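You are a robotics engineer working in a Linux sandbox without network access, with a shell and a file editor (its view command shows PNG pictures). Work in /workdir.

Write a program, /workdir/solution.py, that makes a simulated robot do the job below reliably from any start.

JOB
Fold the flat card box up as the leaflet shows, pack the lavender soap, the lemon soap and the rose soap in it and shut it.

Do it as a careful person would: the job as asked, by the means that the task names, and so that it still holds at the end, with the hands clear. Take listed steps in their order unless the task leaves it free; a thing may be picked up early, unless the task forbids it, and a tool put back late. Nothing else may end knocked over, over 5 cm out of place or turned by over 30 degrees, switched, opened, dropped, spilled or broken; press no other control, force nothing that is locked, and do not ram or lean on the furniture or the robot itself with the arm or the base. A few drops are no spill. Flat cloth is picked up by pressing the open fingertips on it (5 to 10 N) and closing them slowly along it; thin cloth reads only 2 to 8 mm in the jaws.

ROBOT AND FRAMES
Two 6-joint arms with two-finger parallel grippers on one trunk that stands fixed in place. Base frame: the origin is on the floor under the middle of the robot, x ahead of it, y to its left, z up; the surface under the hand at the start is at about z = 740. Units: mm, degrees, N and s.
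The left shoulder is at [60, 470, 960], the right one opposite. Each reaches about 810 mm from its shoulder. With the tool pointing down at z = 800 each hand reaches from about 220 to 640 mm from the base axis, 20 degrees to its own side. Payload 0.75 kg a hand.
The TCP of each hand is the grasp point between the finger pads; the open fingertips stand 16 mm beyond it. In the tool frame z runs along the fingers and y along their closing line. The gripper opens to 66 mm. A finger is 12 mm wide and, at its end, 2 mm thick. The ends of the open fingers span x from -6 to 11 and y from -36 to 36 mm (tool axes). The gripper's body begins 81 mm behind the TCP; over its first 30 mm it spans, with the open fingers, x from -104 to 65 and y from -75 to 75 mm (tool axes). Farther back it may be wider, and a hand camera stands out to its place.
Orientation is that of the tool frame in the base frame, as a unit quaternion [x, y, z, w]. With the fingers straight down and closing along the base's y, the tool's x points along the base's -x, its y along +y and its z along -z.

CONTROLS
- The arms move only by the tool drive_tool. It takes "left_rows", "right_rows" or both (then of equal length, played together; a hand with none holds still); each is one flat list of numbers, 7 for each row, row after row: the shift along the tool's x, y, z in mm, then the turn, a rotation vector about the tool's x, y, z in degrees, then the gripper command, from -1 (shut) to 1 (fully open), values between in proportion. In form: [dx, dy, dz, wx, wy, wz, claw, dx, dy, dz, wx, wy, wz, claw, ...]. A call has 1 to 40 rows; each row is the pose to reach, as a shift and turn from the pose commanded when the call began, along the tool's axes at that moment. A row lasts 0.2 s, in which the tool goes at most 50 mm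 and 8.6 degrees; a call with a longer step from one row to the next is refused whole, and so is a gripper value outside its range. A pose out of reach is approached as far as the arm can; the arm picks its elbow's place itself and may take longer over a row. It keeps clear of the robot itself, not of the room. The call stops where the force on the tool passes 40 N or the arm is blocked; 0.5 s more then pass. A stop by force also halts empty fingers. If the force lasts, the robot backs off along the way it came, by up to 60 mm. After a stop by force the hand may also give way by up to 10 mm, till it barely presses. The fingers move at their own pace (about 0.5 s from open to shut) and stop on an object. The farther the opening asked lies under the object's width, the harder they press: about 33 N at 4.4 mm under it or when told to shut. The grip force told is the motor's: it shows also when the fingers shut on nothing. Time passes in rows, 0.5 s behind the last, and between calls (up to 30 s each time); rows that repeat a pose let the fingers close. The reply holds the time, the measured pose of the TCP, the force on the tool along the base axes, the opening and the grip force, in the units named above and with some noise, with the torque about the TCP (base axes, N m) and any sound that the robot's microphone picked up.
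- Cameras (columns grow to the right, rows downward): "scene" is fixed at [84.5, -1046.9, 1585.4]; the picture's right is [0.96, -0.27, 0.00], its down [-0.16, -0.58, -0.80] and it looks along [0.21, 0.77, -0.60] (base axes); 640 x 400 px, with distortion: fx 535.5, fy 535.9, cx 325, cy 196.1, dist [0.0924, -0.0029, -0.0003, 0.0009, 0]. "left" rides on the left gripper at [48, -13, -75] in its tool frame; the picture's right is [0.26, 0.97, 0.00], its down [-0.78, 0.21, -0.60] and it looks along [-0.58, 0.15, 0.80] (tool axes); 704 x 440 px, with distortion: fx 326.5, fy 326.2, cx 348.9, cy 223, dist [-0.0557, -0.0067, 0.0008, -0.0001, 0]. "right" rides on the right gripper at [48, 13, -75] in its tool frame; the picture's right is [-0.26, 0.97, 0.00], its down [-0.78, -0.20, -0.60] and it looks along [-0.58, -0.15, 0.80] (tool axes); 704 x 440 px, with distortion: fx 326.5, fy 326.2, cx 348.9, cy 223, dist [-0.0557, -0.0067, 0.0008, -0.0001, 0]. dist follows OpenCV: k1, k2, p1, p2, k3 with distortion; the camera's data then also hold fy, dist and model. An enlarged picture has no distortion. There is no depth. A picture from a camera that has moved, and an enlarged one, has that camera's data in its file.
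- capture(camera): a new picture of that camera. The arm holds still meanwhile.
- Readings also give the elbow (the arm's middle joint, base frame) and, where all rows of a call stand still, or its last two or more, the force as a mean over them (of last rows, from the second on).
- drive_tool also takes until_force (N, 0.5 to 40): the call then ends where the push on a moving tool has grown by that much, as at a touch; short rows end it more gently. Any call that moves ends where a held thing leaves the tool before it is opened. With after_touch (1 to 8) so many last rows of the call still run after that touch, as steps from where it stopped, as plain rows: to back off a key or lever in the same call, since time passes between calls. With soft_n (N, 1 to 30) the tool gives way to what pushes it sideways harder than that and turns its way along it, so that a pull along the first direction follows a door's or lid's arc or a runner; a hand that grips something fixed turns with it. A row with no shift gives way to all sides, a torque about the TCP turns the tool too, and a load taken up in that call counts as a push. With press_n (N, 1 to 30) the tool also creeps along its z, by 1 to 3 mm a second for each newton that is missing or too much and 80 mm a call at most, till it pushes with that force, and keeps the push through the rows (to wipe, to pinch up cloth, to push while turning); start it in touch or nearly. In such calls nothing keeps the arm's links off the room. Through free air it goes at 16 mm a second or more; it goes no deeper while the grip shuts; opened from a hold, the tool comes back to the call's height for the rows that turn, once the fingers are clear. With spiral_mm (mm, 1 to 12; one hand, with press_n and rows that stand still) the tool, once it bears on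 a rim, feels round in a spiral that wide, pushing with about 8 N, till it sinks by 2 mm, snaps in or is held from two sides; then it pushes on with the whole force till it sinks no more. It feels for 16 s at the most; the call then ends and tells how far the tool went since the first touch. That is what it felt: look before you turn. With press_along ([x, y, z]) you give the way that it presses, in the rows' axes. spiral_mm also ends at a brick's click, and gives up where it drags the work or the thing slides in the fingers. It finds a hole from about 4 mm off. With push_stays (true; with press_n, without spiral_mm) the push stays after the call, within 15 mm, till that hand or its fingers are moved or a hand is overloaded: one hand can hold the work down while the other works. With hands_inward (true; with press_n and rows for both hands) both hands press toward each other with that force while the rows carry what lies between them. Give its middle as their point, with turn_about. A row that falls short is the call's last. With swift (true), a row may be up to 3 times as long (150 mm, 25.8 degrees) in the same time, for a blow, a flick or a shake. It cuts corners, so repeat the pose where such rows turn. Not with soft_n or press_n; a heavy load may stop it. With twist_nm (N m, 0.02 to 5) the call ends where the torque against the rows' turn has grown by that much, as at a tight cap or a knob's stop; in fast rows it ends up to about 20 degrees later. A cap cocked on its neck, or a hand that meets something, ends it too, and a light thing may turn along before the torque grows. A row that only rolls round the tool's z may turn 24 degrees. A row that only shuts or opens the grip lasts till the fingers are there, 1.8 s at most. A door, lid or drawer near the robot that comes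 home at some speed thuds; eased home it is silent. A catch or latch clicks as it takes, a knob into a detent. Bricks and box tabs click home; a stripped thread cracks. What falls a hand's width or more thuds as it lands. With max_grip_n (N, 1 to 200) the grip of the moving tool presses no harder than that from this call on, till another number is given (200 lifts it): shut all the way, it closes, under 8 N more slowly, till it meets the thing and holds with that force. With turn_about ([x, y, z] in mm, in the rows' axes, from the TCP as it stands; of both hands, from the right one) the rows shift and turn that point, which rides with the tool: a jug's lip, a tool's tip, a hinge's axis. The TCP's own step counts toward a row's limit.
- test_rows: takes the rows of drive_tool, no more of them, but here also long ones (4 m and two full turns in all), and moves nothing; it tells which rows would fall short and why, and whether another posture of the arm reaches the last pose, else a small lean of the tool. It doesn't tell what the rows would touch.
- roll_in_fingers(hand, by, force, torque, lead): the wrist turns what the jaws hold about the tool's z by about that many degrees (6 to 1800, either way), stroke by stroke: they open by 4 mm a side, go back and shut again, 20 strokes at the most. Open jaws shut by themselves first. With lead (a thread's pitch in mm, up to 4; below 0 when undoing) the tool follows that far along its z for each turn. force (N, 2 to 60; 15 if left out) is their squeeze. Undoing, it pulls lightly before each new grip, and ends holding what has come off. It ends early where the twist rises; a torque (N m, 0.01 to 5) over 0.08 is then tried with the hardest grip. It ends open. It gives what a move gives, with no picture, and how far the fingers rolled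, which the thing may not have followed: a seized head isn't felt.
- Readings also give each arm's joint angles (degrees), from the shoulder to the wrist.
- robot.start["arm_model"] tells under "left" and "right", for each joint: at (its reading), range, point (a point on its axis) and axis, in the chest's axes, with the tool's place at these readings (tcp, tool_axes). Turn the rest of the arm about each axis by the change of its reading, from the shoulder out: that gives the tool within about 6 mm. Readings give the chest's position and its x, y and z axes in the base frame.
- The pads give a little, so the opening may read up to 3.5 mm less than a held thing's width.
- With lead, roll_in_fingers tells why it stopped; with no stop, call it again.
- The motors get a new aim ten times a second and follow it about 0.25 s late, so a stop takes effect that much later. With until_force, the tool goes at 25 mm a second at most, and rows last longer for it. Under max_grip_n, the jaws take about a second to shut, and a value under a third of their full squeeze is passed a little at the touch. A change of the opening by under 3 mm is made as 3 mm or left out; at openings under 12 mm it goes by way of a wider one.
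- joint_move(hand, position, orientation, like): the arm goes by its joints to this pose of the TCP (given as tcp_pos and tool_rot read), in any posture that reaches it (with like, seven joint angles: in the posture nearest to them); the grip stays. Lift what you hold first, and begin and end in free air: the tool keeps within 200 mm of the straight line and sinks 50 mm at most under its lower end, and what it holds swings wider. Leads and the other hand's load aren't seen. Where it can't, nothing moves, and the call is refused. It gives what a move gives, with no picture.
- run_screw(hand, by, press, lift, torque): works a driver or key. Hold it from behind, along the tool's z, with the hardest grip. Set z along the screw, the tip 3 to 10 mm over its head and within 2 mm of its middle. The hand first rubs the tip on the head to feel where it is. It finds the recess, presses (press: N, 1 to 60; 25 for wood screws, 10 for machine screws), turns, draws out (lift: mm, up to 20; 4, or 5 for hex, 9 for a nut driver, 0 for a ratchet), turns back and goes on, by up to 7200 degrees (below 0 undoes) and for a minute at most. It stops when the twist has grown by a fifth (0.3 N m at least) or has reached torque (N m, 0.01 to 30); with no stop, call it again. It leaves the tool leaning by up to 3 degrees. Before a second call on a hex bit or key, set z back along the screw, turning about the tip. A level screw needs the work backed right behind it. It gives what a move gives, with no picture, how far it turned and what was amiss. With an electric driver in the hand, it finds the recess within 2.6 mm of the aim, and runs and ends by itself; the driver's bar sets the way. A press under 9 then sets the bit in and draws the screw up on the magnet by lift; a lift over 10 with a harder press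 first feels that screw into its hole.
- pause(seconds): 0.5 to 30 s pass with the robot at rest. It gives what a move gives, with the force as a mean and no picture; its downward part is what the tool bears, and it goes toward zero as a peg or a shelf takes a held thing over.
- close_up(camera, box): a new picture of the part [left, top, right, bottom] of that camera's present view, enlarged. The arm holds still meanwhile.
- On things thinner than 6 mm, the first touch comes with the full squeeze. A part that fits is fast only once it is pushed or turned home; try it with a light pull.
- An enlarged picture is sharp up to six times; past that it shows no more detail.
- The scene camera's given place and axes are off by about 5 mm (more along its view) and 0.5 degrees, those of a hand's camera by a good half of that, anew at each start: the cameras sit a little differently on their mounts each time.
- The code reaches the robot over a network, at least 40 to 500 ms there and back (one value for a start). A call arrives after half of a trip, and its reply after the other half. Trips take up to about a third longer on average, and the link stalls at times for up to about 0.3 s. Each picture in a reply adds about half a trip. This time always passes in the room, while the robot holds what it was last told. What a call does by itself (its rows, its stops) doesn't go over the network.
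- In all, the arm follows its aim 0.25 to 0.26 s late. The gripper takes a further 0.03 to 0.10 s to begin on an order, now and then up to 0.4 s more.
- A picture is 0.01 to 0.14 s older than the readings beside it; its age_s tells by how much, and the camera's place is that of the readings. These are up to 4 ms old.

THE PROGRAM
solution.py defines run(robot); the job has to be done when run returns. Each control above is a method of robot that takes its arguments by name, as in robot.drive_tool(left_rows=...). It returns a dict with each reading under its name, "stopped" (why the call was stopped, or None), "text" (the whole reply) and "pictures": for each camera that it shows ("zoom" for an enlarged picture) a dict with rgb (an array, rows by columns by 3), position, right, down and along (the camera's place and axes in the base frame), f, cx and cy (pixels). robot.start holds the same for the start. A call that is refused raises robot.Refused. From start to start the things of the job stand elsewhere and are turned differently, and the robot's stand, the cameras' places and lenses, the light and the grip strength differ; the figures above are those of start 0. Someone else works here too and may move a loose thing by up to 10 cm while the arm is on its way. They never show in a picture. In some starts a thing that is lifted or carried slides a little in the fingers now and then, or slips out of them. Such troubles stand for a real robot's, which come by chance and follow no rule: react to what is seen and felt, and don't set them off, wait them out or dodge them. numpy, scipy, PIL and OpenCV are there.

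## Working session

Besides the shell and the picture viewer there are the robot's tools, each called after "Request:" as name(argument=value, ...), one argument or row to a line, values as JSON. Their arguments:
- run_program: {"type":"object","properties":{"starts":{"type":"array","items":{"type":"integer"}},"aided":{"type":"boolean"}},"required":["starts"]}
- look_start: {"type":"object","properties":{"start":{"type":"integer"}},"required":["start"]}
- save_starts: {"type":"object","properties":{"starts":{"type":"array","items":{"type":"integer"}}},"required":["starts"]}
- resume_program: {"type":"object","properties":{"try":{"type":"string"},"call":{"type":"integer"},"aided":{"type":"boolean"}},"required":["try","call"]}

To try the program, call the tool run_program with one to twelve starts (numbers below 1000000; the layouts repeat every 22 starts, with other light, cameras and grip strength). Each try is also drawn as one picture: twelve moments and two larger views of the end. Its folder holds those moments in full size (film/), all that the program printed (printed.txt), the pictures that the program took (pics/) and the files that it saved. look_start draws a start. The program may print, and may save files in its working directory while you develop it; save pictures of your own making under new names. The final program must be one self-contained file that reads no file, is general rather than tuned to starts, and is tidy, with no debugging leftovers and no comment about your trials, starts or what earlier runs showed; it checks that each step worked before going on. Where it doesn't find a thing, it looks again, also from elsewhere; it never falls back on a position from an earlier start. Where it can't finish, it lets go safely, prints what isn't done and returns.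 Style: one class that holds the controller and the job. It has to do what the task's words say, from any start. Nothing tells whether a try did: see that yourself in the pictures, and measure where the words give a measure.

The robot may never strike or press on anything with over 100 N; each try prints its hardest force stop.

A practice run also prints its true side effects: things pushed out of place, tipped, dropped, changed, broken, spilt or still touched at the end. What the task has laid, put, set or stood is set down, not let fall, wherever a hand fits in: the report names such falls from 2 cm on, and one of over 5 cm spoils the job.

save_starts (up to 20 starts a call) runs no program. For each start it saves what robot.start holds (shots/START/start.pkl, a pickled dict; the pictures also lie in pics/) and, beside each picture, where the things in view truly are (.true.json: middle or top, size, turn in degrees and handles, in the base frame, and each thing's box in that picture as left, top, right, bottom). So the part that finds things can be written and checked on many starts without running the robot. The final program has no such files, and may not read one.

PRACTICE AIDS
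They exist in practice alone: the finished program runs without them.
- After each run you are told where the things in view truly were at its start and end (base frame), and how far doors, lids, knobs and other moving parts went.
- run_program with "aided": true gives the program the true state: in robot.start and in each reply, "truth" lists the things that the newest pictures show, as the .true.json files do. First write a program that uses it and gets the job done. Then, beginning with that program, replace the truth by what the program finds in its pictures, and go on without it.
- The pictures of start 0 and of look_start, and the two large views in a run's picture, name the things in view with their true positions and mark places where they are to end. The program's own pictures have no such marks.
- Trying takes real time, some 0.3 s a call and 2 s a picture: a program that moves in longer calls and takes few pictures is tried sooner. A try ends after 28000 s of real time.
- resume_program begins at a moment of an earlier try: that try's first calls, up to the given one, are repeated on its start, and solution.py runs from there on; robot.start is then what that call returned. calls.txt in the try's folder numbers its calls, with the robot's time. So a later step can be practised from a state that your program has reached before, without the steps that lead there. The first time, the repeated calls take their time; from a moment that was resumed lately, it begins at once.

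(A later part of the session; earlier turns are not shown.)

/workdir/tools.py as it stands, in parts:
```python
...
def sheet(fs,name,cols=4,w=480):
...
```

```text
start 246: the program ran to its end; ended at 1016 s after 339 calls; force stops 0; side effects: none; picture: runs/090_start246/film.png
truly, at the start (base frame, mm): flat card box middle [330.0, 0.0, 741.0], turned -180.0 degrees; lavender soap middle [239.0, 316.0, 761.0], turned -78.0 degrees; flat card box inside top [330.0, -2.0, 743.0], turned -180.0 degrees; lemon soap middle [318.0, 330.0, 761.0], turned -83.0 degrees; rose soap middle [397.0, 343.0, 761.0], turned -77.0 degrees; flat card box right side middle [214.0, 0.0, 741.0], turned to 0.0 degrees (shut 90.0, open 0.0); flat card box front wall middle [330.0, 120.0, 741.0], turned to -0.0 degrees (shut 90.0, open 0.0); flat card box wall top middle [330.0, 148.0, 741.0], turned to -0.0 degrees (shut 90.0, open 0.0); flat card box back wall middle [330.0, -121.0, 741.0], turned to -0.0 degrees (shut 90.0, open 0.0); flat card box right back ear middle [215.0, -121.0, 741.0], turned to 0.0 degrees (shut 90.0, open 0.0); flat card box left side middle [446.0, 0.0, 741.0], turned to 0.0 degrees (shut 90.0, open 0.0); flat card box inner wall middle [330.0, 175.0, 741.0], turned to 0.0 degrees (shut 90.0, open 0.0); flat card box left front ear middle [446.0, 122.0, 741.0], turned to -0.0 degrees (shut 90.0, open 0.0); flat card box left back ear middle [445.0, -121.0, 741.0], turned to 0.0 degrees (shut 90.0, open 0.0); flat card box lid middle [330.0, -237.0, 741.0], turned to 0.0 degrees (shut 90.0, open 0.0); flat card box right lid wing middle [224.0, -240.0, 741.0], turned to 0.0 degrees (shut 90.0, open 0.0)
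truly, at the end (base frame, mm): flat card box middle [363.0, -19.0, 741.0], turned -166.0 degrees; lavender soap middle [406.0, -50.0, 754.0], turned 104.0 degrees; flat card box inside top [363.0, -21.0, 743.0], turned -166.0 degrees; lemon soap middle [333.0, -67.0, 754.0], turned -75.0 degrees; rose soap middle [350.0, 21.0, 754.0], turned -163.0 degrees; soap board middle [318.0, 330.0, 745.0], turned -81.0 degrees; flat card box right back ear middle [323.0, -125.0, 765.0], turned to 89.5 degrees (shut 90.0, open 0.0); flat card box back wall middle [386.0, -114.0, 766.0], turned to 87.4 degrees (shut 90.0, open 0.0)
truly, parts that move: flat card box right side turns from 90 (shut) to 0 (open) degrees: 0 at the start, 0 to 157.7 on the way, 91 at the end; flat card box front wall turns from 90 (shut) to 0 (open) degrees: -0 at the start, -0.2 to 91.3 on the way, 89.5 at the end; flat card box wall top turns from 90 (shut) to 0 (open) degrees: -0 at the start, -0.6 to 98.7 on the way, 81.6 at the end; flat card box back wall turns from 90 (shut) to 0 (open) degrees: -0 at the start, -1 to 90.5 on the way, 87.4 at the end; flat card box right back ear turns from 90 (shut) to 0 (open) degrees: 0 at the start, -68.5 to 152.8 on the way, 89.5 at the end; flat card box left side turns from 90 (shut) to 0 (open) degrees: 0 at the start, 0 to 142.7 on the way, 89.3 at the end; flat card box inner wall turns from 90 (shut) to 0 (open) degrees: 0 at the start, 0 to 108.7 on the way, 97.4 at the end; flat card box left front ear turns from 90 (shut) to 0 (open) degrees: -0 at the start, -18.2 to 152.4 on the way, 89.6 at the end
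The box is folded, packed and shut.

start 248: the program ran to its end; ended at 685 s after 236 calls; force stops 2, the hardest at 40 N; side effects: none; picture: runs/090_start248/film.png
truly, at the start (base frame, mm): flat card box middle [268.0, -198.0, 741.0], turned 135.0 degrees; lavender soap middle [416.0, 95.0, 761.0], turned -129.0 degrees; flat card box inside top [267.0, -199.0, 743.0], turned 135.0 degrees; lemon soap middle [475.0, 41.0, 761.0], turned -134.0 degrees; rose soap middle [534.0, -13.0, 761.0], turned -128.0 degrees; flat card box right front ear middle [273.0, -30.0, 741.0], turned to -0.0 degrees (shut 90.0, open 0.0); flat card box left side middle [350.0, -280.0, 741.0], turned to 0.0 degrees (shut 90.0, open 0.0); soap board middle [475.0, 41.0, 745.0], turned -132.0 degrees; flat card box inner wall middle [392.0, -74.0, 741.0], turned to 0.0 degrees (shut 90.0, open 0.0); flat card box wall top middle [373.0, -93.0, 741.0], turned to -0.0 degrees (shut 90.0, open 0.0); card box leaflet middle [631.0, -501.0, 873.0], turned -139.0 degrees; flat card box front wall middle [354.0, -113.0, 741.0], turned to -0.0 degrees (shut 90.0, open 0.0); flat card box left front ear middle [437.0, -193.0, 741.0], turned to -0.0 degrees (shut 90.0, open 0.0); flat card box left back ear middle [265.0, -365.0, 741.0], turned to 0.0 degrees (shut 90.0, open 0.0); flat card box right side middle [187.0, -116.0, 741.0], turned to 0.0 degrees (shut 90.0, open 0.0); flat card box back wall middle [183.0, -284.0, 741.0], turned to -0.0 degrees (shut 90.0, open 0.0)
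truly, at the end (base frame, mm): flat card box middle [573.0, 33.0, 773.0], turned 143.0 degrees; lavender soap middle [416.0, 95.0, 761.0], turned -129.0 degrees; flat card box inside top [572.0, 32.0, 775.0], turned 143.0 degrees; lemon soap middle [475.0, 41.0, 761.0], turned -134.0 degrees; flat card box lid flap middle [365.0, -244.0, 759.0], turned to 1.3 degrees (shut 90.0, open 0.0); card box leaflet middle [631.0, -501.0, 873.0], turned -139.0 degrees; flat card box left lid wing middle [514.0, -222.0, 766.0], turned to 1.4 degrees (shut 90.0, open 0.0); flat card box lid middle [431.0, -156.0, 766.0], turned to -1.2 degrees (shut 90.0, open 0.0); flat card box right front ear middle [570.0, 188.0, 797.0], turned to -3.0 degrees (shut 90.0, open 0.0)
truly, parts that move: flat card box right front ear turns from 90 (shut) to 0 (open) degrees: -0 at the start, -17 to 2.9 on the way, -3 at the end; flat card box left side turns from 90 (shut) to 0 (open) degrees: 0 at the start, 0 to 155.1 on the way, 77.3 at the end; flat card box inner wall turns from 90 (shut) to 0 (open) degrees: 0 at the start, 0 to 0.6 on the way, 0.5 at the end; flat card box wall top turns from 90 (shut) to 0 (open) degrees: -0 at the start, -0.5 to -0 on the way, -0.5 at the end; flat card box front wall turns from 90 (shut) to 0 (open) degrees: -0 at the start, -1.5 to 1.4 on the way, -1.2 at the end; flat card box left front ear turns from 90 (shut) to 0 (open) degrees: -0 at the start, -60 to -0 on the way, -24 at the end; flat card box left back ear turns from 90 (shut) to 0 (open) degrees: 0 at the start, -59.9 to 0 on the way, -24 at the end; flat card box right side turns from 90 (shut) to 0 (open) degrees: 0 at the start, 0 to 144.7 on the way, 84.7 at the end
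Trouble: the side- has come to only -0 degrees
Trouble: the side- has come to only -5 degrees
Trouble: the side- has come to only -11 degrees
Trouble: stopped in row 4 (left hand): the force on the tool passed its limit at 40 N (the readings are from after the stop); the commanded pose is now the measured one
Trouble: the right hand does not hold the card as it should
Trouble: there is no place for the box where the hands can work on it
Trouble: there is no place for the box where the hands can work on it
Trouble: there is no place for the box where the hands can work on it
Trouble: the right hand does not hold the card as it should
Trouble: there is no place for the box where the hands can work on it
Not done: raise a side; turn in an ear; turn in an ear; turn in an ear; turn in an ear; raise the front wall; roll the inner wall over and click it home; raise the back wall; fold a wing of the lid; fold a wing of the lid; fold the flap; pack the soaps; shut the lid

start 254: the program ran to its end; ended at 1021 s after 365 calls; force stops 0; side effects: none; picture: runs/090_start254/film.png
truly, at the start (base frame, mm): flat card box middle [258.0, -189.0, 741.0], turned 135.0 degrees; lavender soap middle [437.0, 85.0, 761.0], turned -117.0 degrees; flat card box inside top [257.0, -190.0, 743.0], turned 135.0 degrees; lemon soap middle [507.0, 45.0, 761.0], turned -122.0 degrees; rose soap middle [576.0, 4.0, 761.0], turned -116.0 degrees; flat card box left side middle [340.0, -270.0, 741.0], turned to 0.0 degrees (shut 90.0, open 0.0); flat card box left front ear middle [426.0, -184.0, 741.0], turned to -0.0 degrees (shut 90.0, open 0.0); flat card box front wall middle [343.0, -103.0, 741.0], turned to -0.0 degrees (shut 90.0, open 0.0); flat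 card box wall top middle [363.0, -84.0, 741.0], turned to -0.0 degrees (shut 90.0, open 0.0); flat card box inner wall middle [382.0, -65.0, 741.0], turned to 0.0 degrees (shut 90.0, open 0.0); flat card box left back ear middle [255.0, -355.0, 741.0], turned to 0.0 degrees (shut 90.0, open 0.0); flat card box back wall middle [173.0, -274.0, 741.0], turned to -0.0 degrees (shut 90.0, open 0.0); flat card box right front ear middle [263.0, -20.0, 741.0], turned to -0.0 degrees (shut 90.0, open 0.0); flat card box right side middle [176.0, -107.0, 741.0], turned to 0.0 degrees (shut 90.0, open 0.0); soap board middle [507.0, 45.0, 745.0], turned -120.0 degrees; card box leaflet middle [516.0, -520.0, 873.0], turned -126.0 degrees
truly, at the end (base frame, mm): flat card box middle [339.0, -82.0, 741.0], turned 174.0 degrees; lavender soap middle [299.0, -131.0, 754.0], turned -97.0 degrees; flat card box inside top [339.0, -84.0, 743.0], turned 174.0 degrees; lemon soap middle [368.0, -137.0, 754.0], turned -96.0 degrees; rose soap middle [338.0, -40.0, 754.0], turned -6.0 degrees; card box leaflet middle [516.0, -520.0, 873.0], turned -126.0 degrees; flat card box back wall middle [330.0, -179.0, 766.0], turned to 87.4 degrees (shut 90.0, open 0.0); flat card box left back ear middle [394.0, -181.0, 765.0], turned to 89.5 degrees (shut 90.0, open 0.0); flat card box right back ear middle [266.0, -169.0, 766.0], turned to 89.4 degrees (shut 90.0, open 0.0); flat card box lid middle [338.0, -89.0, 789.0], turned to 92.9 degrees (shut 90.0, open 0.0)
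truly, parts that move: flat card box left side turns from 90 (shut) to 0 (open) degrees: 0 at the start, 0 to 159.3 on the way, 91.4 at the end; flat card box left front ear turns from 90 (shut) to 0 (open) degrees: -0 at the start, -73.5 to 152 on the way, 89.6 at the end; flat card box front wall turns from 90 (shut) to 0 (open) degrees: -0 at the start, -3 to 90.6 on the way, 89.5 at the end; flat card box wall top turns from 90 (shut) to 0 (open) degrees: -0 at the start, -0.7 to 98.1 on the way, 81.5 at the end; flat card box inner wall turns from 90 (shut) to 0 (open) degrees: 0 at the start, 0 to 109 on the way, 97.5 at the end; flat card box left back ear turns from 90 (shut) to 0 (open) degrees: 0 at the start, -73.4 to 152.3 on the way, 89.5 at the end; flat card box back wall turns from 90 (shut) to 0 (open) degrees: -0 at the start, -1 to 90.5 on the way, 87.4 at the end; flat card box right front ear turns from 90 (shut) to 0 (open) degrees: -0 at the start, -69.4 to 146.7 on the way, 89.6 at the end
The box is folded, packed and shut.

start 262: the program ran to its end; ended at 1005 s after 357 calls; force stops 0; side effects: none; picture: runs/090_start262/film.png
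truly, at the start (base frame, mm): flat card box middle [339.0, -127.0, 741.0], turned 135.0 degrees; lavender soap middle [489.0, 161.0, 761.0], turned -133.0 degrees; flat card box inside top [338.0, -129.0, 743.0], turned 135.0 degrees; lemon soap middle [545.0, 104.0, 761.0], turned -138.0 degrees; rose soap middle [600.0, 46.0, 761.0], turned -132.0 degrees; flat card box right front ear middle [344.0, 41.0, 741.0], turned to -0.0 degrees (shut 90.0, open 0.0); flat card box back wall middle [254.0, -213.0, 741.0], turned to -0.0 degrees (shut 90.0, open 0.0); flat card box right side middle [257.0, -46.0, 741.0], turned to 0.0 degrees (shut 90.0, open 0.0); flat card box left side middle [421.0, -209.0, 741.0], turned to 0.0 degrees (shut 90.0, open 0.0); flat card box left back ear middle [336.0, -294.0, 741.0], turned to 0.0 degrees (shut 90.0, open 0.0); flat card box inner wall middle [463.0, -4.0, 741.0], turned to 0.0 degrees (shut 90.0, open 0.0); flat card box wall top middle [444.0, -23.0, 741.0], turned to -0.0 degrees (shut 90.0, open 0.0); flat card box front wall middle [425.0, -42.0, 741.0], turned to -0.0 degrees (shut 90.0, open 0.0); soap board middle [545.0, 104.0, 745.0], turned -136.0 degrees; flat card box lid middle [172.0, -294.0, 741.0], turned to 0.0 degrees (shut 90.0, open 0.0); flat card box left lid wing middle [245.0, -372.0, 741.0], turned to 0.0 degrees (shut 90.0, open 0.0)
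truly, at the end (base frame, mm): flat card box middle [363.0, -31.0, 741.0], turned -168.0 degrees; lavender soap middle [332.0, -79.0, 754.0], turned -77.0 degrees; flat card box inside top [364.0, -32.0, 743.0], turned -168.0 degrees; lemon soap middle [402.0, -65.0, 754.0], turned -78.0 degrees; rose soap middle [353.0, 9.0, 754.0], turned -169.0 degrees; card box leaflet middle [601.0, -432.0, 873.0], turned -115.0 degrees; flat card box right back ear middle [320.0, -136.0, 765.0], turned to 89.4 degrees (shut 90.0, open 0.0); flat card box back wall middle [384.0, -126.0, 766.0], turned to 87.4 degrees (shut 90.0, open 0.0)
truly, parts that move: flat card box right front ear turns from 90 (shut) to 0 (open) degrees: -0 at the start, -67.5 to 151.4 on the way, 89.6 at the end; flat card box back wall turns from 90 (shut) to 0 (open) degrees: -0 at the start, -0.7 to 90.5 on the way, 87.4 at the end; flat card box right side turns from 90 (shut) to 0 (open) degrees: 0 at the start, 0 to 157.4 on the way, 90.5 at the end; flat card box left side turns from 90 (shut) to 0 (open) degrees: 0 at the start, 0 to 158.7 on the way, 89.9 at the end; flat card box left back ear turns from 90 (shut) to 0 (open) degrees: 0 at the start, -71.4 to 153.3 on the way, 89.4 at the end; flat card box inner wall turns from 90 (shut) to 0 (open) degrees: 0 at the start, 0 to 110.1 on the way, 97 at the end; flat card box wall top turns from 90 (shut) to 0 (open) degrees: -0 at the start, -0.6 to 98.5 on the way, 82.1 at the end; flat card box front wall turns from 90 (shut) to 0 (open) degrees: -0 at the start, -2.1 to 90.7 on the way, 89.5 at the end
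The box is folded, packed and shut.

start 263: the program ran to its end; ended at 945 s after 327 calls; force stops 0; side effects: none; picture: runs/090_start263/film.png
truly, at the start (base frame, mm): flat card box middle [317.0, -5.0, 741.0], turned -179.0 degrees; lavender soap middle [246.0, 315.0, 761.0], turned -86.0 degrees; flat card box inside top [317.0, -7.0, 743.0], turned -179.0 degrees; lemon soap middle [326.0, 317.0, 761.0], turned -91.0 degrees; rose soap middle [406.0, 318.0, 761.0], turned -85.0 degrees; flat card box front wall middle [316.0, 116.0, 741.0], turned to -0.0 degrees (shut 90.0, open 0.0); flat card box right side middle [202.0, -6.0, 741.0], turned to 0.0 degrees (shut 90.0, open 0.0); flat card box wall top middle [316.0, 143.0, 741.0], turned to -0.0 degrees (shut 90.0, open 0.0); flat card box right front ear middle [200.0, 116.0, 741.0], turned to -0.0 degrees (shut 90.0, open 0.0); flat card box inner wall middle [315.0, 170.0, 741.0], turned to 0.0 degrees (shut 90.0, open 0.0); soap board middle [326.0, 317.0, 745.0], turned -89.0 degrees; flat card box left side middle [433.0, -4.0, 741.0], turned to 0.0 degrees (shut 90.0, open 0.0); flat card box back wall middle [319.0, -126.0, 741.0], turned to -0.0 degrees (shut 90.0, open 0.0); flat card box left front ear middle [432.0, 119.0, 741.0], turned to -0.0 degrees (shut 90.0, open 0.0); flat card box right back ear middle [203.0, -127.0, 741.0], turned to 0.0 degrees (shut 90.0, open 0.0); flat card box left back ear middle [434.0, -124.0, 741.0], turned to 0.0 degrees (shut 90.0, open 0.0)
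truly, at the end (base frame, mm): flat card box middle [364.0, -21.0, 741.0], turned -177.0 degrees; lavender soap middle [330.0, -64.0, 754.0], turned 95.0 degrees; flat card box inside top [364.0, -23.0, 743.0], turned -177.0 degrees; lemon soap middle [396.0, -62.0, 754.0], turned -87.0 degrees; rose soap middle [358.0, 18.0, 754.0], turned 3.0 degrees; soap board middle [326.0, 317.0, 745.0], turned -89.0 degrees; flat card box back wall middle [368.0, -119.0, 766.0], turned to 87.4 degrees (shut 90.0, open 0.0); flat card box right back ear middle [304.0, -118.0, 766.0], turned to 89.4 degrees (shut 90.0, open 0.0)
truly, parts that move: flat card box front wall turns from 90 (shut) to 0 (open) degrees: -0 at the start, -1.1 to 90.7 on the way, 89.5 at the end; flat card box right side turns from 90 (shut) to 0 (open) degrees: 0 at the start, 0 to 155.7 on the way, 89.5 at the end; flat card box wall top turns from 90 (shut) to 0 (open) degrees: -0 at the start, -0.6 to 98 on the way, 82 at the end; flat card box right front ear turns from 90 (shut) to 0 (open) degrees: -0 at the start, -62.2 to 146.8 on the way, 89.6 at the end; flat card box inner wall turns from 90 (shut) to 0 (open) degrees: 0 at the start, 0 to 109.9 on the way, 97 at the end; flat card box left side turns from 90 (shut) to 0 (open) degrees: 0 at the start, 0 to 146.9 on the way, 89.2 at the end; flat card box back wall turns from 90 (shut) to 0 (open) degrees: -0 at the start, -1 to 90.5 on the way, 87.4 at the end; flat card box left front ear turns from 90 (shut) to 0 (open) degrees: -0 at the start, -27.9 to 152.5 on the way, 89.6 at the end
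The box is folded, packed and shut.
```

View /workdir/runs/090_start248/film.png

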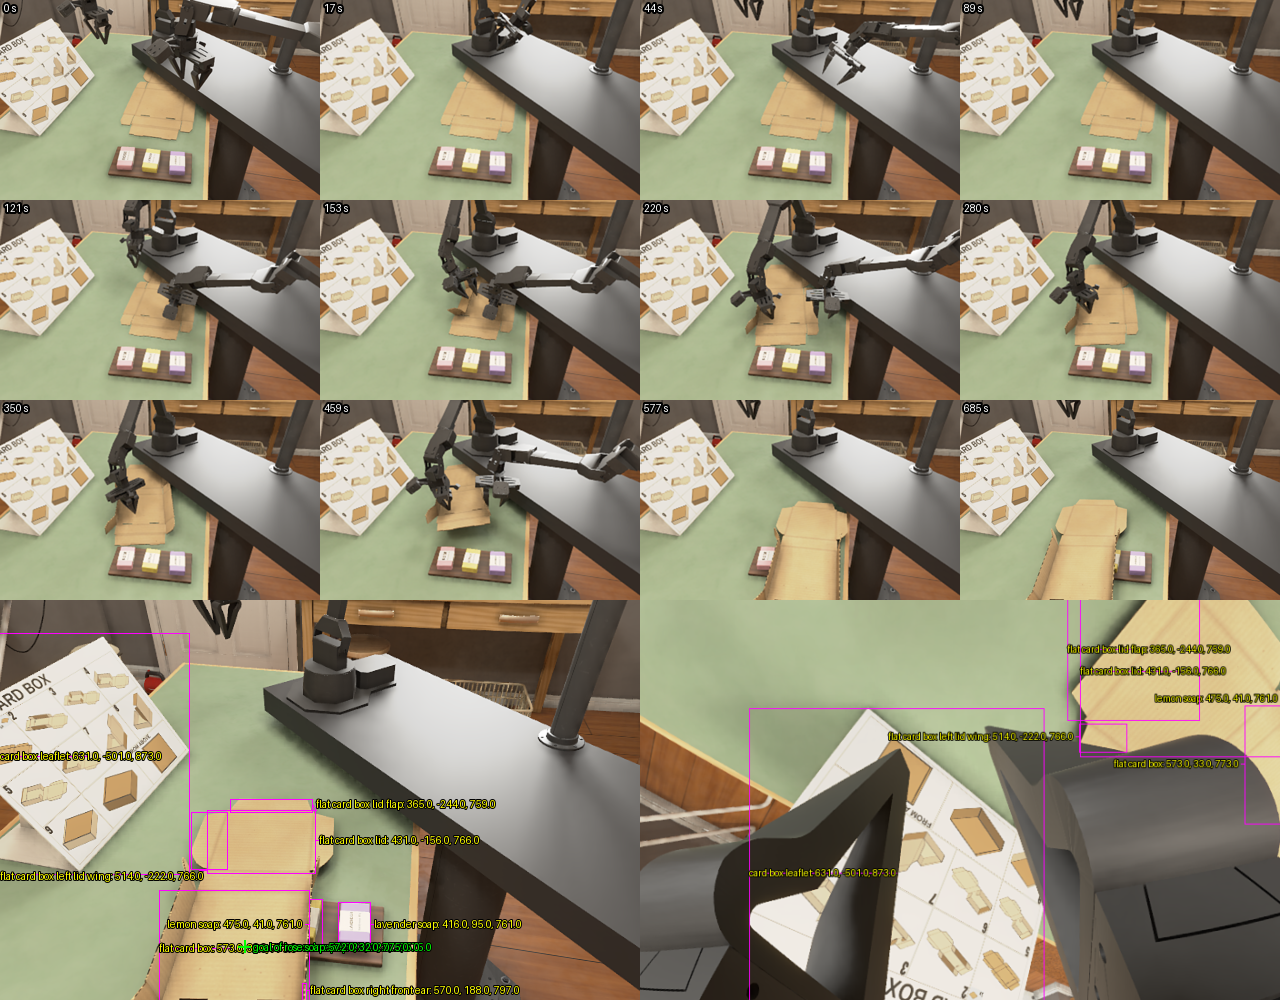

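```bash
cd /workdir; ls runs/090_start248/film; awk '{printf "%s:%s:%s ", $1,$2,substr($4,1,2)}' runs/090_start248/calls.txt; echo; ls runs/090_start248/pics/*.png | xargs -n1 basename | tr '\n' ' '
```

```text
00_0s.png
01_17s.png
02_44s.png
03_89s.png
04_121s.png
05_153s.png
06_220s.png
07_280s.png
08_350s.png
09_459s.png
10_577s.png
11_685s.png
1:0.1:ca 2:2.0:jo 3:3.2:jo 4:3.3:ca 5:9.9:dr 6:10.0:ca 7:12.2:dr 8:12.3:ca 9:14.5:dr 10:14.6:ca 11:17.0:dr 12:17.0:ca 13:19.1:dr 14:19.1:ca 15:22.2:dr 16:22.2:ca 17:25.6:dr 18:25.7:ca 19:29.2:dr 20:37.1:dr 21:37.1:ca 22:41.6:dr 23:41.6:ca 24:44.5:dr 25:44.5:ca 26:50.6:dr 27:50.6:ca 28:53.5:dr 29:53.5:ca 30:56.0:dr 31:56.0:ca 32:58.7:dr 33:58.7:ca 34:65.7:dr 35:79.8:dr 36:80.8:dr 37:82.0:dr 38:83.9:dr 39:89.1:dr 40:93.3:dr 41:94.4:dr 42:95.6:dr 43:97.6:dr 44:101.5:dr 45:112.3:dr 46:113.3:dr 47:115.6:dr 48:120.5:dr 49:120.6:ca 50:124.8:dr 51:126.2:dr 52:127.2:dr 53:129.6:dr 54:131.8:dr 55:133.2:dr 56:135.3:dr 57:137.7:dr 58:139.1:dr 59:140.4:dr 60:141.9:dr 61:143.3:dr 62:144.2:dr 63:145.4:dr 64:146.6:dr 65:147.8:dr 66:153.4:pa 67:156.9:dr 68:159.0:dr 69:159.1:ca 70:181.8:dr 71:187.1:dr 72:188.9:dr 73:191.8:dr 74:194.4:dr 75:196.9:dr 76:201.1:dr 77:201.2:ca 78:208.6:dr 79:209.5:dr 80:211.9:dr 81:216.1:dr 82:216.2:ca 83:220.2:dr 84:221.6:dr 85:222.6:dr 86:224.5:dr 87:226.7:dr 88:228.1:dr 89:230.1:dr 90:232.0:dr 91:233.4:dr 92:234.8:dr 93:236.2:dr 94:237.5:dr 95:239.1:dr 96:240.2:dr 97:241.4:dr 98:242.2:dr 99:247.7:pa 100:250.9:dr 101:259.5:dr 102:259.5:ca 103:263.0:dr 104:269.8:dr 105:272.8:dr 106:276.0:dr 107:276.0:ca 108:280.0:dr 109:281.0:dr 110:283.4:dr 111:287.6:dr 112:287.7:ca 113:292.1:dr 114:293.5:dr 115:294.4:dr 116:296.2:dr 117:298.4:dr 118:299.8:dr 119:301.9:dr 120:303.7:dr 121:305.1:dr 122:306.4:dr 123:307.8:dr 124:308.8:dr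 125:309.9:dr 126:311.1:dr 127:312.4:dr 128:313.1:dr 129:318.7:pa 130:321.8:dr 131:324.7:dr 132:324.7:ca 133:330.6:dr 134:330.6:ca 135:334.1:dr 136:338.9:dr 137:341.9:dr 138:345.7:dr 139:345.8:ca 140:349.7:dr 141:350.6:dr 142:353.0:dr 143:358.2:dr 144:358.3:ca 145:361.7:dr 146:363.7:dr 147:365.3:dr 148:367.0:dr 149:368.5:dr 150:369.9:dr 151:371.2:dr 152:372.6:dr 153:373.6:dr 154:374.7:dr 155:376.3:dr 156:377.1:dr 157:382.6:pa 158:385.8:dr 159:389.2:dr 160:389.3:ca 161:392.7:dr 162:399.3:dr 163:403.3:dr 164:410.8:dr 165:410.8:ca 166:421.0:dr 167:422.0:dr 168:424.3:dr 169:428.9:dr 170:429.0:ca 171:435.5:dr 172:436.9:dr 173:437.8:dr 174:439.6:dr 175:441.8:dr 176:443.1:dr 177:445.1:dr 178:447.0:dr 179:448.4:dr 180:449.7:dr 181:451.5:dr 182:453.4:dr 183:456.0:dr 184:457.7:dr 185:458.5:jo 186:463.1:dr 187:463.9:jo 188:467.1:dr 189:470.7:dr 190:470.9:ca 191:474.5:dr 192:474.6:ca 193:480.5:dr 194:480.5:ca 195:483.1:dr 196:483.1:ca 197:509.5:dr 198:512.3:dr 199:514.7:dr 200:518.5:dr 201:521.5:dr 202:521.5:ca 203:524.6:dr 204:524.7:ca 205:528.6:dr 206:528.7:ca 207:544.3:dr 208:547.7:dr 209:547.8:ca 210:551.8:dr 211:551.8:ca 212:556.4:dr 213:556.5:ca 214:576.8:dr 215:579.8:dr 216:579.9:ca 217:582.8:dr 218:582.9:ca 219:611.9:dr 220:615.1:dr 221:615.1:ca 222:618.7:dr 223:618.8:ca 224:624.5:dr 225:624.5:ca 226:627.0:dr 227:627.1:ca 228:644.1:dr 229:646.9:dr 230:649.5:dr 231:653.3:dr 232:656.8:dr 233:656.9:ca 234:661.4:dr 235:661.4:ca 236:684.7:dr 
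000_left.png 000_right.png 000_scene.png 001_scene.png 004_scene.png 007_right.png 009_right.png 011_right.png 014_right.png 016_right.png 019_right.png 021_right.png 026_left.png 028_left.png 031_left.png 034_left.png 036_left.png 039_left.png 041_left.png 064_right.png 088_right.png 098_right.png 104_left.png 127_left.png 133_right.png 139_left.png 161_left.png 164_left.png 169_right.png 175_left.png 193_left.png 199_right.png 204_left.png 226_right.png 228_scene.png 230_right.png 232_right.png 239_left.png 241_left.png 243_left.png 247_left.png 249_left.png 251_left.png 255_left.png 257_left.png 261_right.png 263_scene.png 265_right.png 267_right.png 274_left.png 276_left.png 
```

```bash
cd /workdir && python3 -c "
import tools
d='runs/090_start248/'
fs=[d+'film/06_220s.png']+[d+'pics/'+f+'.png' for f in ('104_left','127_left','133_right','139_left','161_left','164_left')]+[d+'film/08_350s.png']+[d+'pics/'+f+'.png' for f in ('169_right','175_left','193_left','199_right','204_left')]+[d+'film/09_459s.png']+[d+'pics/'+f+'.png' for f in ('226_right','228_scene')]
tools.sheet(fs,'s',4,480)"
```

```text
(no output)
```

View /workdir/v/s.png

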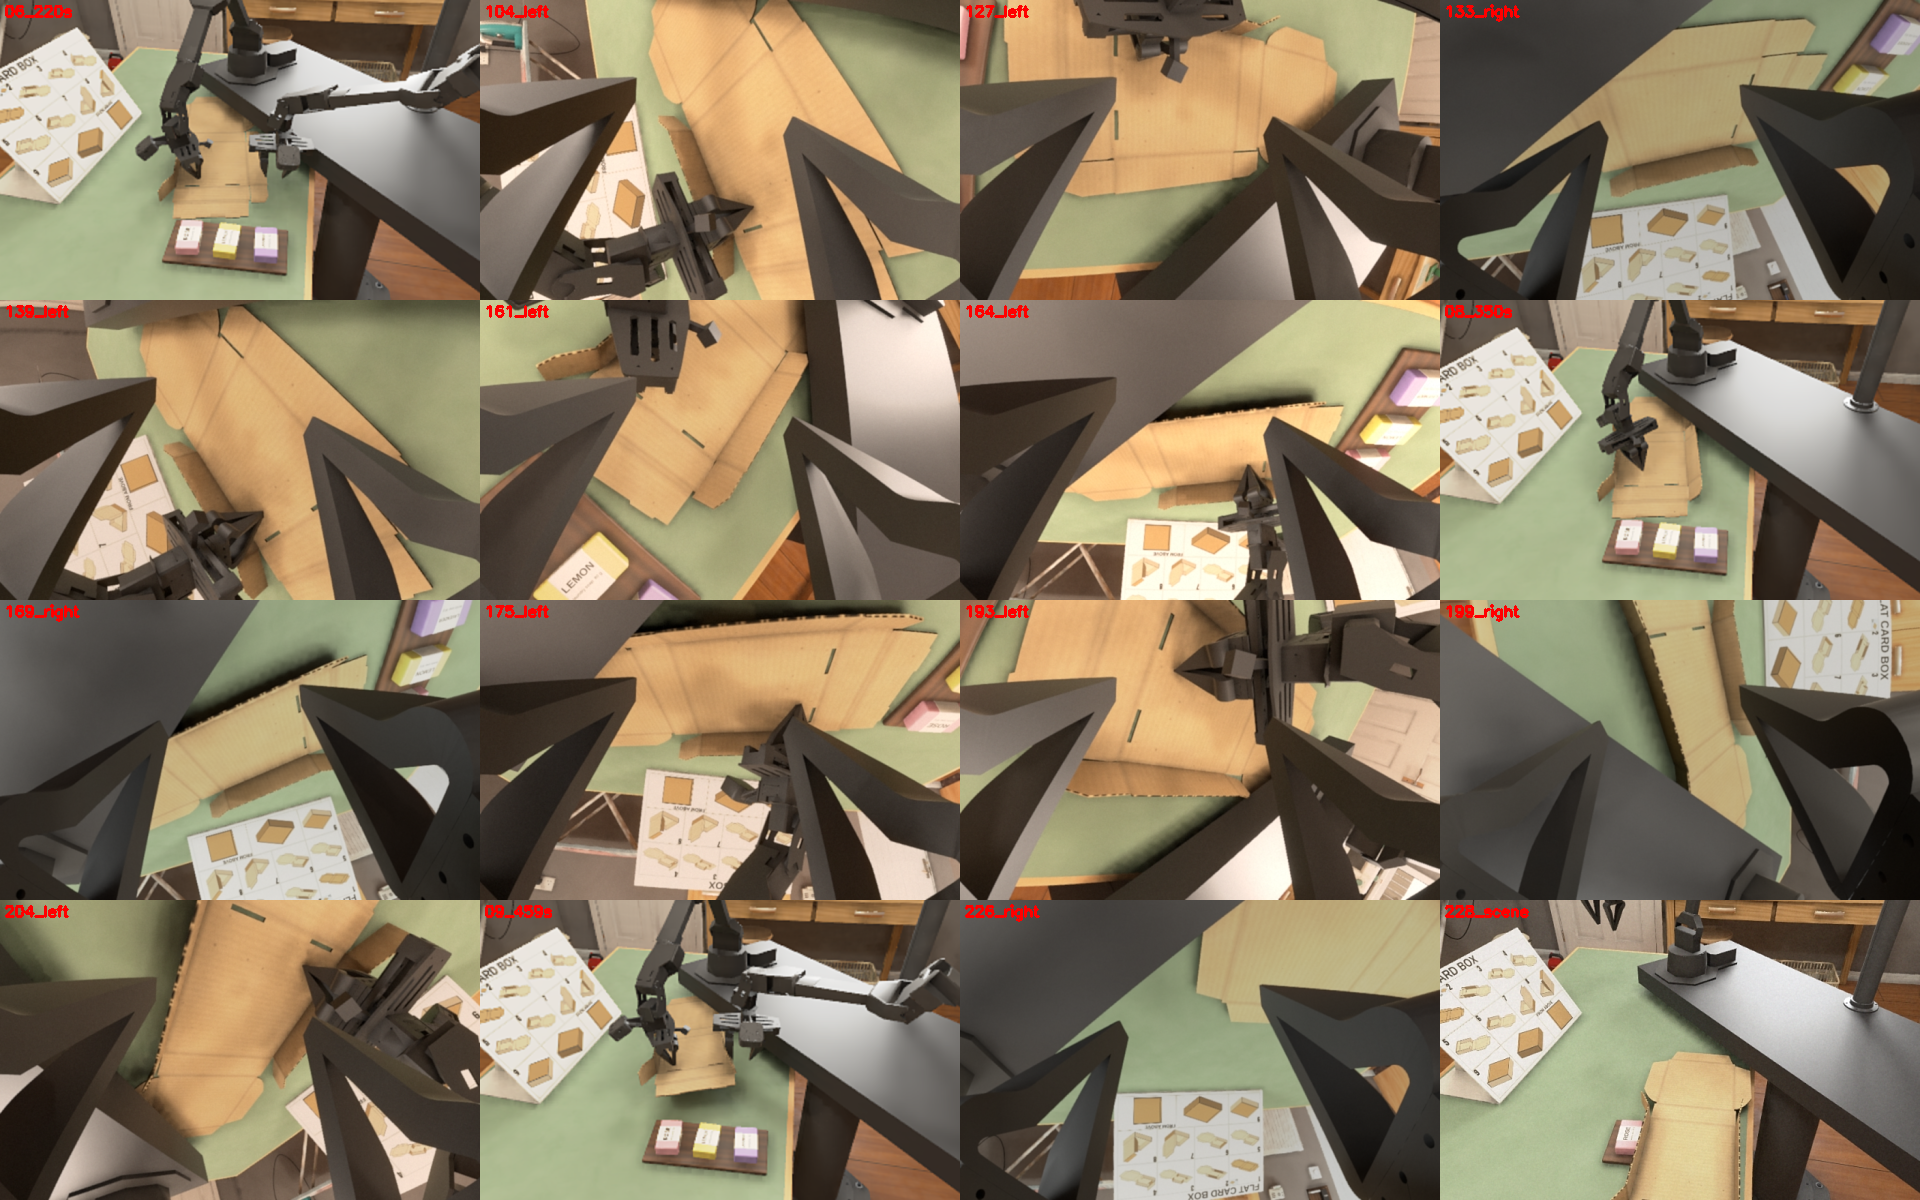

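```bash
cd /workdir && cat src/3_vis.py; cat mp.py; cat runs/090_start248/pics/161_left.json
```

```text
    # ------------------------------------------------------------------ seeing

    @staticmethod
    def camera_pose(picture):
        pose = shift(*picture['position'])
        pose[:3, :3] = np.transpose([picture['right'], picture['down'], picture['along']])
        return pose

    @staticmethod
    def lens(picture):
        return np.array([[picture['f'], 0, picture['cx']], [0, picture.get('fy', picture['f']), picture['cy']],
                         [0, 0, 1]])

    def develop(self, picture, pose):
        """Straightens a picture and tells the green table from the tan card, whatever the colour cast."""
        lens = self.lens(picture)
        rgb = cv2.undistort(np.ascontiguousarray(picture['rgb']), lens, np.array(picture.get('dist', np.zeros(5))))
        rgb = cv2.GaussianBlur(rgb.astype(np.float32), (0, 0), .7)
        red, green, blue = np.moveaxis(rgb, -1, 0)
        warmth, yellowness = (red - green) / (red + green + 1), (green - blue) / (green + blue + 1)
        plain = (yellowness > .045) & (yellowness < .3) & (green > .5 * np.percentile(green, 85))
        warmth -= np.percentile(warmth[plain], 8) if plain.any() else 0
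        return View(rgb, lens, pose, warmth, plain & (warmth < .03), plain & (warmth > .04) & (warmth < .22))

    def capture(self, camera):
        picture = self.robot.capture(camera=camera)['pictures'][camera]
        if camera not in HANDS:
            return self.develop(picture, self.camera_pose(picture) @ self.squint)
        self.joints[camera] = self.ik(camera, self.camera_pose(picture) @ inv(self.mount0[camera]))
        return self.develop(picture, self.tool(camera) @ self.mount[camera])

    @staticmethod
    def project(lens, pose, points):
        local = apply(inv(pose), points)
        return local[..., :2] / np.maximum(local[..., 2:], 10) * lens.diagonal()[:2] + lens[:2, 2]

    @staticmethod
    def sample(image, pixels):
        return map_coordinates(image.astype(np.float32), [pixels[..., 1], pixels[..., 0]], order=1)

    def from_above(self, view, image):
        """An image of a view, laid on the map of the table."""
        points = MAP.reshape(-1, 3) + (self.box[2, 3] - TABLE) * UP
        return self.sample(image, self.project(view.lens, view.pose, points)).reshape(MAP.shape[:2])

    def footprint(self, box, eye=1e6 * UP):
        """The squares of the map that the card hides from an eye."""
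        covered = np.zeros(MAP.shape[:2], np.uint8)
        for name, frame in self.panel_frames(box).items():
            rays = apply(frame, LOCAL[name]) - eye
            corners = eye + rays * (box[2, 3] - eye[2]) / np.minimum(rays[:, 2:], -30)
            cv2.fillPoly(covered, [np.round((corners - MAP[0, 0])[:, 1::-1] / CELL * 16).astype(np.int32)], 1, shift=4)
        return covered > 0

    def find_card(self, views, headings, within=np.inf):
        """The pose in which the card's outline best parts card from table in these views, and how well."""
        near = np.linalg.norm(MAP - self.box[:3, 3], axis=-1) < within
        seen = sum(self.from_above(v, v.card) - self.from_above(v, v.table) for v in views).clip(-1, 1)
        middle, half, found = np.array(MAP.shape[:2]) // 2, 85, []
        eye = views[0].pose[:3, 3] - self.box[:3, 3] + MAP[tuple(middle)]
        for turn in headings:
            depth = distance_map(~self.footprint(shift(*MAP[tuple(middle)]) @ rz(turn), eye))
            depth = depth[middle[0] - half:middle[0] + half + 1, middle[1] - half:middle[1] + half + 1]
            pattern = np.where(abs(depth) < 35, np.sign(depth), .1 * (depth > 0))
            score = cv2.filter2D(seen, -1, pattern, borderType=cv2.BORDER_CONSTANT) / abs(pattern).sum()
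            best = np.unravel_index((score * near).argmax(), score.shape)
            found.append((score[best], turn, *MAP[best][:2]))
        score, turn, x, y = max(found)
        return shift(x, y, self.box[2, 3]) @ rz(turn), score

    def rim(self, frames, points=RIM_POINT, chosen=slice(None)):
        """Points given in the frames of the rim's panels, in the base frame."""
        return apply(np.array(list(frames.values()))[RIM_PANEL[chosen]], points[:, None])[:, 0]

    def silhouette(self, view, frames):
        """The rim's samples on the card's silhouette: numbers, points, pixels and outward normals."""
        def pixels(points):
            return self.project(view.lens, view.pose, self.rim(frames, points))

        middle, face = pixels(RIM_POINT), np.array([0, 0, CARD / 2])
        normals = unit((pixels(RIM_POINT + RIM_ALONG) - middle)[:, ::-1] * [1, -1])
        normals *= np.sign(((pixels(RIM_POINT + RIM_OUT) - middle) * normals).sum(1))[:, None]
        points = RIM_POINT + face * np.sign(((pixels(RIM_POINT + face) - middle) * normals).sum(1))[:, None]
        covered = np.zeros(view.warmth.shape, np.uint8)
        for name, frame in frames.items():
            corners = self.project(view.lens, view.pose, apply(frame, np.vstack([LOCAL[name] + face,
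                                                                                 LOCAL[name] - face])))
            cv2.fillConvexPoly(covered, cv2.convexHull(np.round(corners).astype(np.int32)), 1)
        places = pixels(points)
        free = sum(self.sample(covered, places + step * normals) for step in (3, 6)) == 0
        chosen = np.flatnonzero(free & (places > 0).all(1) & (places < covered.shape[::-1]).all(1))
        return chosen, points[chosen], places[chosen], normals[chosen]

    def borders(self, view, frames, reach):
        """Pairs the silhouette's samples with borders of card and table within reach."""
        chosen, points, places, normals = self.silhouette(view, frames)
        steps = np.arange(-reach - 4, reach + 4.1, .5)
        lines = places[:, None] + normals[:, None] * steps[:, None]
        warmth = self.sample(view.warmth, lines)
        drop = (warmth[:, 6:-10] - warmth[:, 10:-6]) * (
            self.sample(view.card, lines[:, :-16]) * self.sample(view.table, lines[:, 16:]) > .5)
        best, row = drop[:, 1:-1].argmax(1) + 1, np.arange(len(drop))
        before, peak, after = (drop[row, best + k] for k in (-1, 0, 1))
        offsets = steps[best + 8] + np.clip((before - after) / (4 * (before - 2 * peak + after) - 1e-9), -.25, .25)
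        good = peak > .015
        return chosen[good], points[good], (places + normals * offsets[:, None])[good], normals[good]

    def fit_card(self, views, box, leeway, hinges=(), reaches=(24, 14, 8, 4, 3)):
        """Fits the box's pose and the hinges whose angles are given to its silhouette in views.

        leeway says how far the pose may stray in each of its six ways.
        Returns the pose, the angles and the number of samples that agree."""
        guess = np.r_[np.zeros(6), [hinges[name] for name in hinges]]
        spread, x, errors = np.r_[leeway, np.full(len(hinges), 15)], guess, np.zeros(0)

        def frames(x):
            return self.panel_frames(box @ to_pose(x[:6]), **dict(zip(hinges, x[6:])))

        def residuals(x):
            placed = frames(x)
            return np.concatenate([((self.project(v.lens, v.pose, self.rim(placed, points, chosen)) - pixels)
                                    * normals).sum(1) for v, (chosen, points, pixels, normals) in zip(views, pairs)])

        for reach in reaches:
            pairs = [self.borders(view, frames(x), reach) for view in views]
            soft = max(reach / 6, .5)
            x = least_squares(lambda x: np.r_[np.arcsinh(residuals(x) / soft) * 2, (x - guess) / spread * 3], x,
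                              loss='cauchy' if reach < 20 else 'linear', f_scale=3, x_scale=spread, max_nfev=12).x
            errors = residuals(x)
        agreeing = (abs(errors) < 1.2).sum() * (abs(x - guess)[6:] < 25).all()
        return box @ to_pose(x[:6]), dict(zip(hinges, x[6:])), agreeing

    def viewpoints(self, hand, points, near=210, far=330, count=2000):
        """Free postures in which a hand's camera faces points, and the share of them that each sees."""
        middle, uniform, other = points.mean(0), self.random.uniform, OTHER[hand]
        poses = pointing(heading(middle - SHOULDER[hand]) + uniform(-75, 75, count), uniform(0, 55, count),
                         uniform(-170, 170, count))
        cameras = poses @ self.mount[hand]
        gaze = unit(cameras[:, :3, 2] - uniform(0, .3, (count, 1)) * cameras[:, :3, 1])
        poses[:, :3, 3] = (middle + uniform(-30, 30, (count, 3)) - gaze * uniform(near, far, (count, 1))
                           - cameras[:, :3, 3])
        q = self.ik(hand, poses)
        q = q[(self.ease(q) > 8) & (gaze[:, 2] < -.65)]
        q = q[np.minimum(self.clearance(hand, q, OPEN, self.panel_frames()), self.apart(hand, q, OPEN)) > 35]
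        cameras, (lens, size) = self.fk(hand, q) @ self.mount[hand], self.optics[hand]
        pixels = self.project(lens, cameras, points)
        seen = ((pixels > 10) & (pixels < np.subtract(size, 10))).all(-1)
        eyes = cameras[:, None, :3, 3]
        rays = points - eyes
        seen &= (eyes + rays * (PLATE_TOP - eyes[..., 2:]) / rays[..., 2:])[..., 0] > PLATE_FRONT
        seen &= points[:, 0] > PLATE_FRONT
        seen &= (pixels[..., 1] < .62 * size[1]) | (abs(pixels[..., 0] / size[0] - .5) < .1)
        own, radii = self.spheres(hand, q, OPEN)
        for centres, sizes in ((own[:, :len(FINGERS)], radii[:len(FINGERS)] + 3),
                               self.spheres(other, self.wanted(other), self.gap[other])):
            along = np.maximum(unit(rays) @ np.swapaxes(centres - eyes, -1, -2), 0)
            seen &= (((centres - eyes) ** 2).sum(-1)[:, None] - along ** 2 > sizes ** 2).all(-1)
        return q, seen.mean(1)

    def outer_rim(self):
        """Some points of the card's silhouette as seen from straight above."""
        frames = self.panel_frames()
        points = self.rim(frames)
        return points[self.lookup(distance_map(~self.footprint(self.box)), points) < 6][::5]

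    def survey(self, hand, count=7):
        """Pictures of the flat blank from postures that differ much, each with its hand and the joints' readings."""
        q, share = self.viewpoints(hand, self.outer_rim())
        q = q[share > .7 * share.max(initial=0)]
        if len(q) < count:
            raise Trouble('the blank cannot be seen well enough')
        chosen = [q[q[:, 5].argmin()]]
        while len(chosen) < count:
            chosen.append(q[np.linalg.norm((q[:, None] - chosen) * [2, 1.5, 1, 1, 1, .6], axis=-1).min(1).argmax()])
        shots = []
        for posture in sorted(chosen, key=lambda posture: posture[5]):
            self.travel(hand, Way(self.fk(hand, posture), OPEN))
            view = self.capture(hand)
            shots.append((hand, self.joints[hand], view))
        self.park(hand)
        return shots

    def sight(self, shots, rough):
        """The shots that show the blank near where it is thought to lie, each with the blank's pose from its camera."""
        sightings = []
        for hand, q, view in shots:
            view, box = view._replace(pose=self.fk(hand, q + self.offset[hand]) @ self.mount[hand]), self.box
            if rough:
                box, _ = self.find_card([view], heading(box[:3, 0]) + np.arange(-12, 13, 3), 120)
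            box, _, agreeing = self.fit_card([view], box, [100, 100, 50, 20, 20, 30],
                                             reaches=(36, 24) * rough + (14, 8, 4, 3, 3))
            if agreeing > 80 and (abs(to_vector(inv(self.box) @ box)) < [100, 100, 50, 12, 12, 15]).all():
                sightings.append((hand, q, view, inv(view.pose) @ box))
        return sightings

    def reconcile(self, shots):
        """Calibrates by a survey, first roughly and then finely; returns the sightings that agree."""
        for rough in (True, False):
            sightings = self.sight(shots, rough)
            errors = self.calibrate(sightings) if sightings else np.zeros(0)
        sightings = [sighting for sighting, error in zip(sightings, errors) if error < 12]
        if min(sum(sighting[0] == hand for sighting in sightings) for hand in HANDS) < 5 or np.median(errors) > 4.5:
            self.offset, self.mount = {hand: np.zeros(6) for hand in HANDS}, dict(self.mount0)
            raise Trouble('the cameras do not agree on where the blank lies')
        return sightings

    def calibrate(self, sightings, touches=()):
        """Finds the joints' offsets, the cameras' mounts and the blank's pose that explain what was seen and felt.

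        Returns how badly each sighting fits."""
        ahead, start = shift(0, 0, 150), self.box

        def unpack(x):
            self.box = start @ shift(*x[:3]) @ rz(x[3])
            for hand, (offset, mount) in zip(HANDS, x[4:].reshape(2, 2, 6)):
                self.offset[hand], self.mount[hand] = offset, self.mount0[hand] @ to_pose(mount)

        def residuals(x):
            unpack(x)
            errors = [to_vector(inv(self.fk(h, q + self.offset[h]) @ self.mount[h] @ ahead) @ self.box
                                @ inv(sighted) @ ahead) * [2, 2, 2, 8, 8, 8] for h, q, _, sighted in sightings]
            heights = [apply(self.fk(h, q + self.offset[h]), TIP)[2] - self.box[2, 3] - CARD for h, q in touches]
            return np.r_[np.ravel(errors), np.multiply(heights, 5),
                         x[4:] / np.tile([1, 1, 1, 2, 2, 2, 3, 3, 4, .4, .4, .4], 2), (self.box[2, 3] - TABLE) / 3]

        fit = least_squares(residuals, np.zeros(28), loss='soft_l1', f_scale=2)
        unpack(fit.x)
        return abs(fit.fun[:6 * len(sightings)]).reshape(-1, 6).max(1)

    def map_table(self, scenes, sightings):
        """Aims the scene camera by the blank, and maps the table's top, what lies on it, and the tall white leaflet."""
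        sighted, _ = self.find_card(scenes, [heading(self.box[:3, 0])])
        seen, true = unit(apply(inv(scenes[0].pose), [sighted[:3, 3], self.box[:3, 3]]))
        self.squint = to_pose(np.r_[0, 0, 0, np.degrees(np.cross(seen, true))])
        views = ([view._replace(pose=view.pose @ self.squint) for view in scenes]
                 + [view._replace(pose=self.fk(h, q + self.offset[h]) @ self.mount[h]) for h, q, view, _ in sightings])
        free, white = self.footprint(self.box), np.zeros(MAP.shape[:2], bool)
        for view in views:
            low, high = view.rgb.min(-1), view.rgb.max(-1)
            tint = 1 - low / (high + 1)
            pale = tint < .6 * np.median(tint[view.table])
            free |= self.from_above(view, view.table & ~pale) > .9
            white |= self.from_above(view, (pale | ~view.table & ~view.card & (tint < .25))
                                     & (low > .6 * np.percentile(high, 85))) > .5
        free = ~solid(~free)
        top = cv2.fillConvexPoly(np.zeros(free.shape, np.uint8),
                                 cv2.convexHull(np.argwhere(free)[:, ::-1].astype(np.int32)), 1) > 0
        self.top, self.room = distance_map(~top), distance_map(solid(top & ~free) & (MAP[..., 0] > PLATE_FRONT + 15))
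        white = distance_map(distance_map(white & ~free) < 30) < -30
        leaflet = distance_map(largest(top & (distance_map(white) < -65) & (MAP[..., 0] > PLATE_FRONT + 100))) < 100
        self.tall = distance_map(leaflet & ~free & (MAP[..., 0] > PLATE_FRONT + 100))
        around = apply(self.box, [0, -85, 0]) + np.multiply.outer([100, -100], np.eye(2, 3))
        ahead, behind = self.lookup(self.tall, around)
        self.lean = .47 * np.r_[unit(behind - ahead), 0]
        self.soaps = {**self.find_soaps(views[0]), **self.find_soaps(views[1])}

    def get_bearings(self):
        """Finds the blank, learns the true places of hands and cameras from it, and maps the table."""
        self.squint, self.box = np.eye(4), shift(0, 0, TABLE)
        scenes = [self.capture('scene')]
        for hand in HANDS:
            self.settle(hand, self.ik(hand, self.park_pose(hand)))
        scenes.append(self.capture('scene'))
        self.box, score = self.find_card(scenes, range(0, 360, 4))
        if score < .3:
            self.box, score = self.find_card(scenes + [self.capture(hand) for hand in HANDS], range(0, 360, 4))
        self.tall = distance_map((distance_map(self.footprint(self.box)) > 90) & (MAP[..., 0] > PLATE_FRONT + 100))
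        sightings = self.reconcile(self.survey('right') + self.survey('left'))
        self.map_table(scenes, sightings)
        self.calibrate(sightings, [(hand, self.touch_floor(hand)) for hand in HANDS])
        self.map_table(scenes, sightings)
# offline map of an unaided run: mp.py runs/084_start200 ...
from cal import *
import os
from PIL import Image
def setup2(run):
    n=run.split('start')[-1]
    st=pickle.load(open(f'shots/{n}/start.pkl','rb'))
    r=Fake(); r.start=st; j=BoxPacker(r)
    fs=sorted(f for f in glob.glob(f'runs/{run}/pics/*.png') if 'zoom' not in f and '000_' not in f)
    s=[(f.split('_')[-1][:-4],f) for f in fs][:16]
    return j,s
def mapped(run):
    if os.path.exists(f'runs/{run}/log.pkl'):
        j,true,sets=setup(run); s=sets[-1]
    else: j,s=setup2(run)
    sc,vs=views(j,s)
    j.box,score=j.find_card(sc,range(0,360,4))
    si=j.reconcile(vs)
    j.map_table(sc,si)
    return j,sc,si
def picture(j):
    im=np.zeros(MAP.shape[:2]+(3,),np.uint8)
    im[j.top>0]=(60,120,60); im[j.room<0]=(40,40,200); im[j.tall<0]|=np.array((230,0,0),np.uint8); im[j.footprint(j.box)]=(200,170,100)
    for t in j.soaps.values():
        p=((t[:2,3]-MAP[0,0,:2])/CELL).astype(int); cv2.circle(im,(int(p[1]),int(p[0])),3,(255,255,255),-1)
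    return im[::-1,::-1].copy()
if __name__=='__main__':
    for run in sys.argv[1:]:
        run=run.split('/')[-1]
        j,sc,si=mapped(run)
        pickle.dump((dict(box=j.box,offset=j.offset,mount=j.mount,top=j.top,room=j.room,tall=j.tall,lean=j.lean,soaps=j.soaps,squint=j.squint),sc,si),open(f'/tmp/map_{run}.pkl','wb'))
        im=picture(j); cv2.putText(im,run,(2,12),0,.4,(255,255,255))
        Image.fromarray(im).save(f'/tmp/map_{run}.png'); print(run,j.lean,{k:to_vector(v)[[0,1,5]] for k,v in j.soaps.items()},flush=True)
{"position": [444.5, -55.4, 1024.7], "right": [-0.9206, -0.0594, 0.3858], "down": [-0.1085, 0.9883, -0.1067], "along": [-0.375, -0.14, -0.9164], "f": 326.5, "cx": 348.9, "cy": 223.0, "fy": 326.2, "dist": [-0.0557, -0.0067, 0.0008, -0.0001, 0], "model": "radial", "age_s": 0.028}
```

```bash
cd /workdir && python3 -c "
import cv2
m=cv2.imread('runs/090_start248/film/09_459s.png'); print(m.shape); cv2.imwrite('v/s.png',cv2.resize(m[60:290,140:460],None,fx=4,fy=4,interpolation=cv2.INTER_CUBIC))"
```

```text
(400, 640, 3)
```

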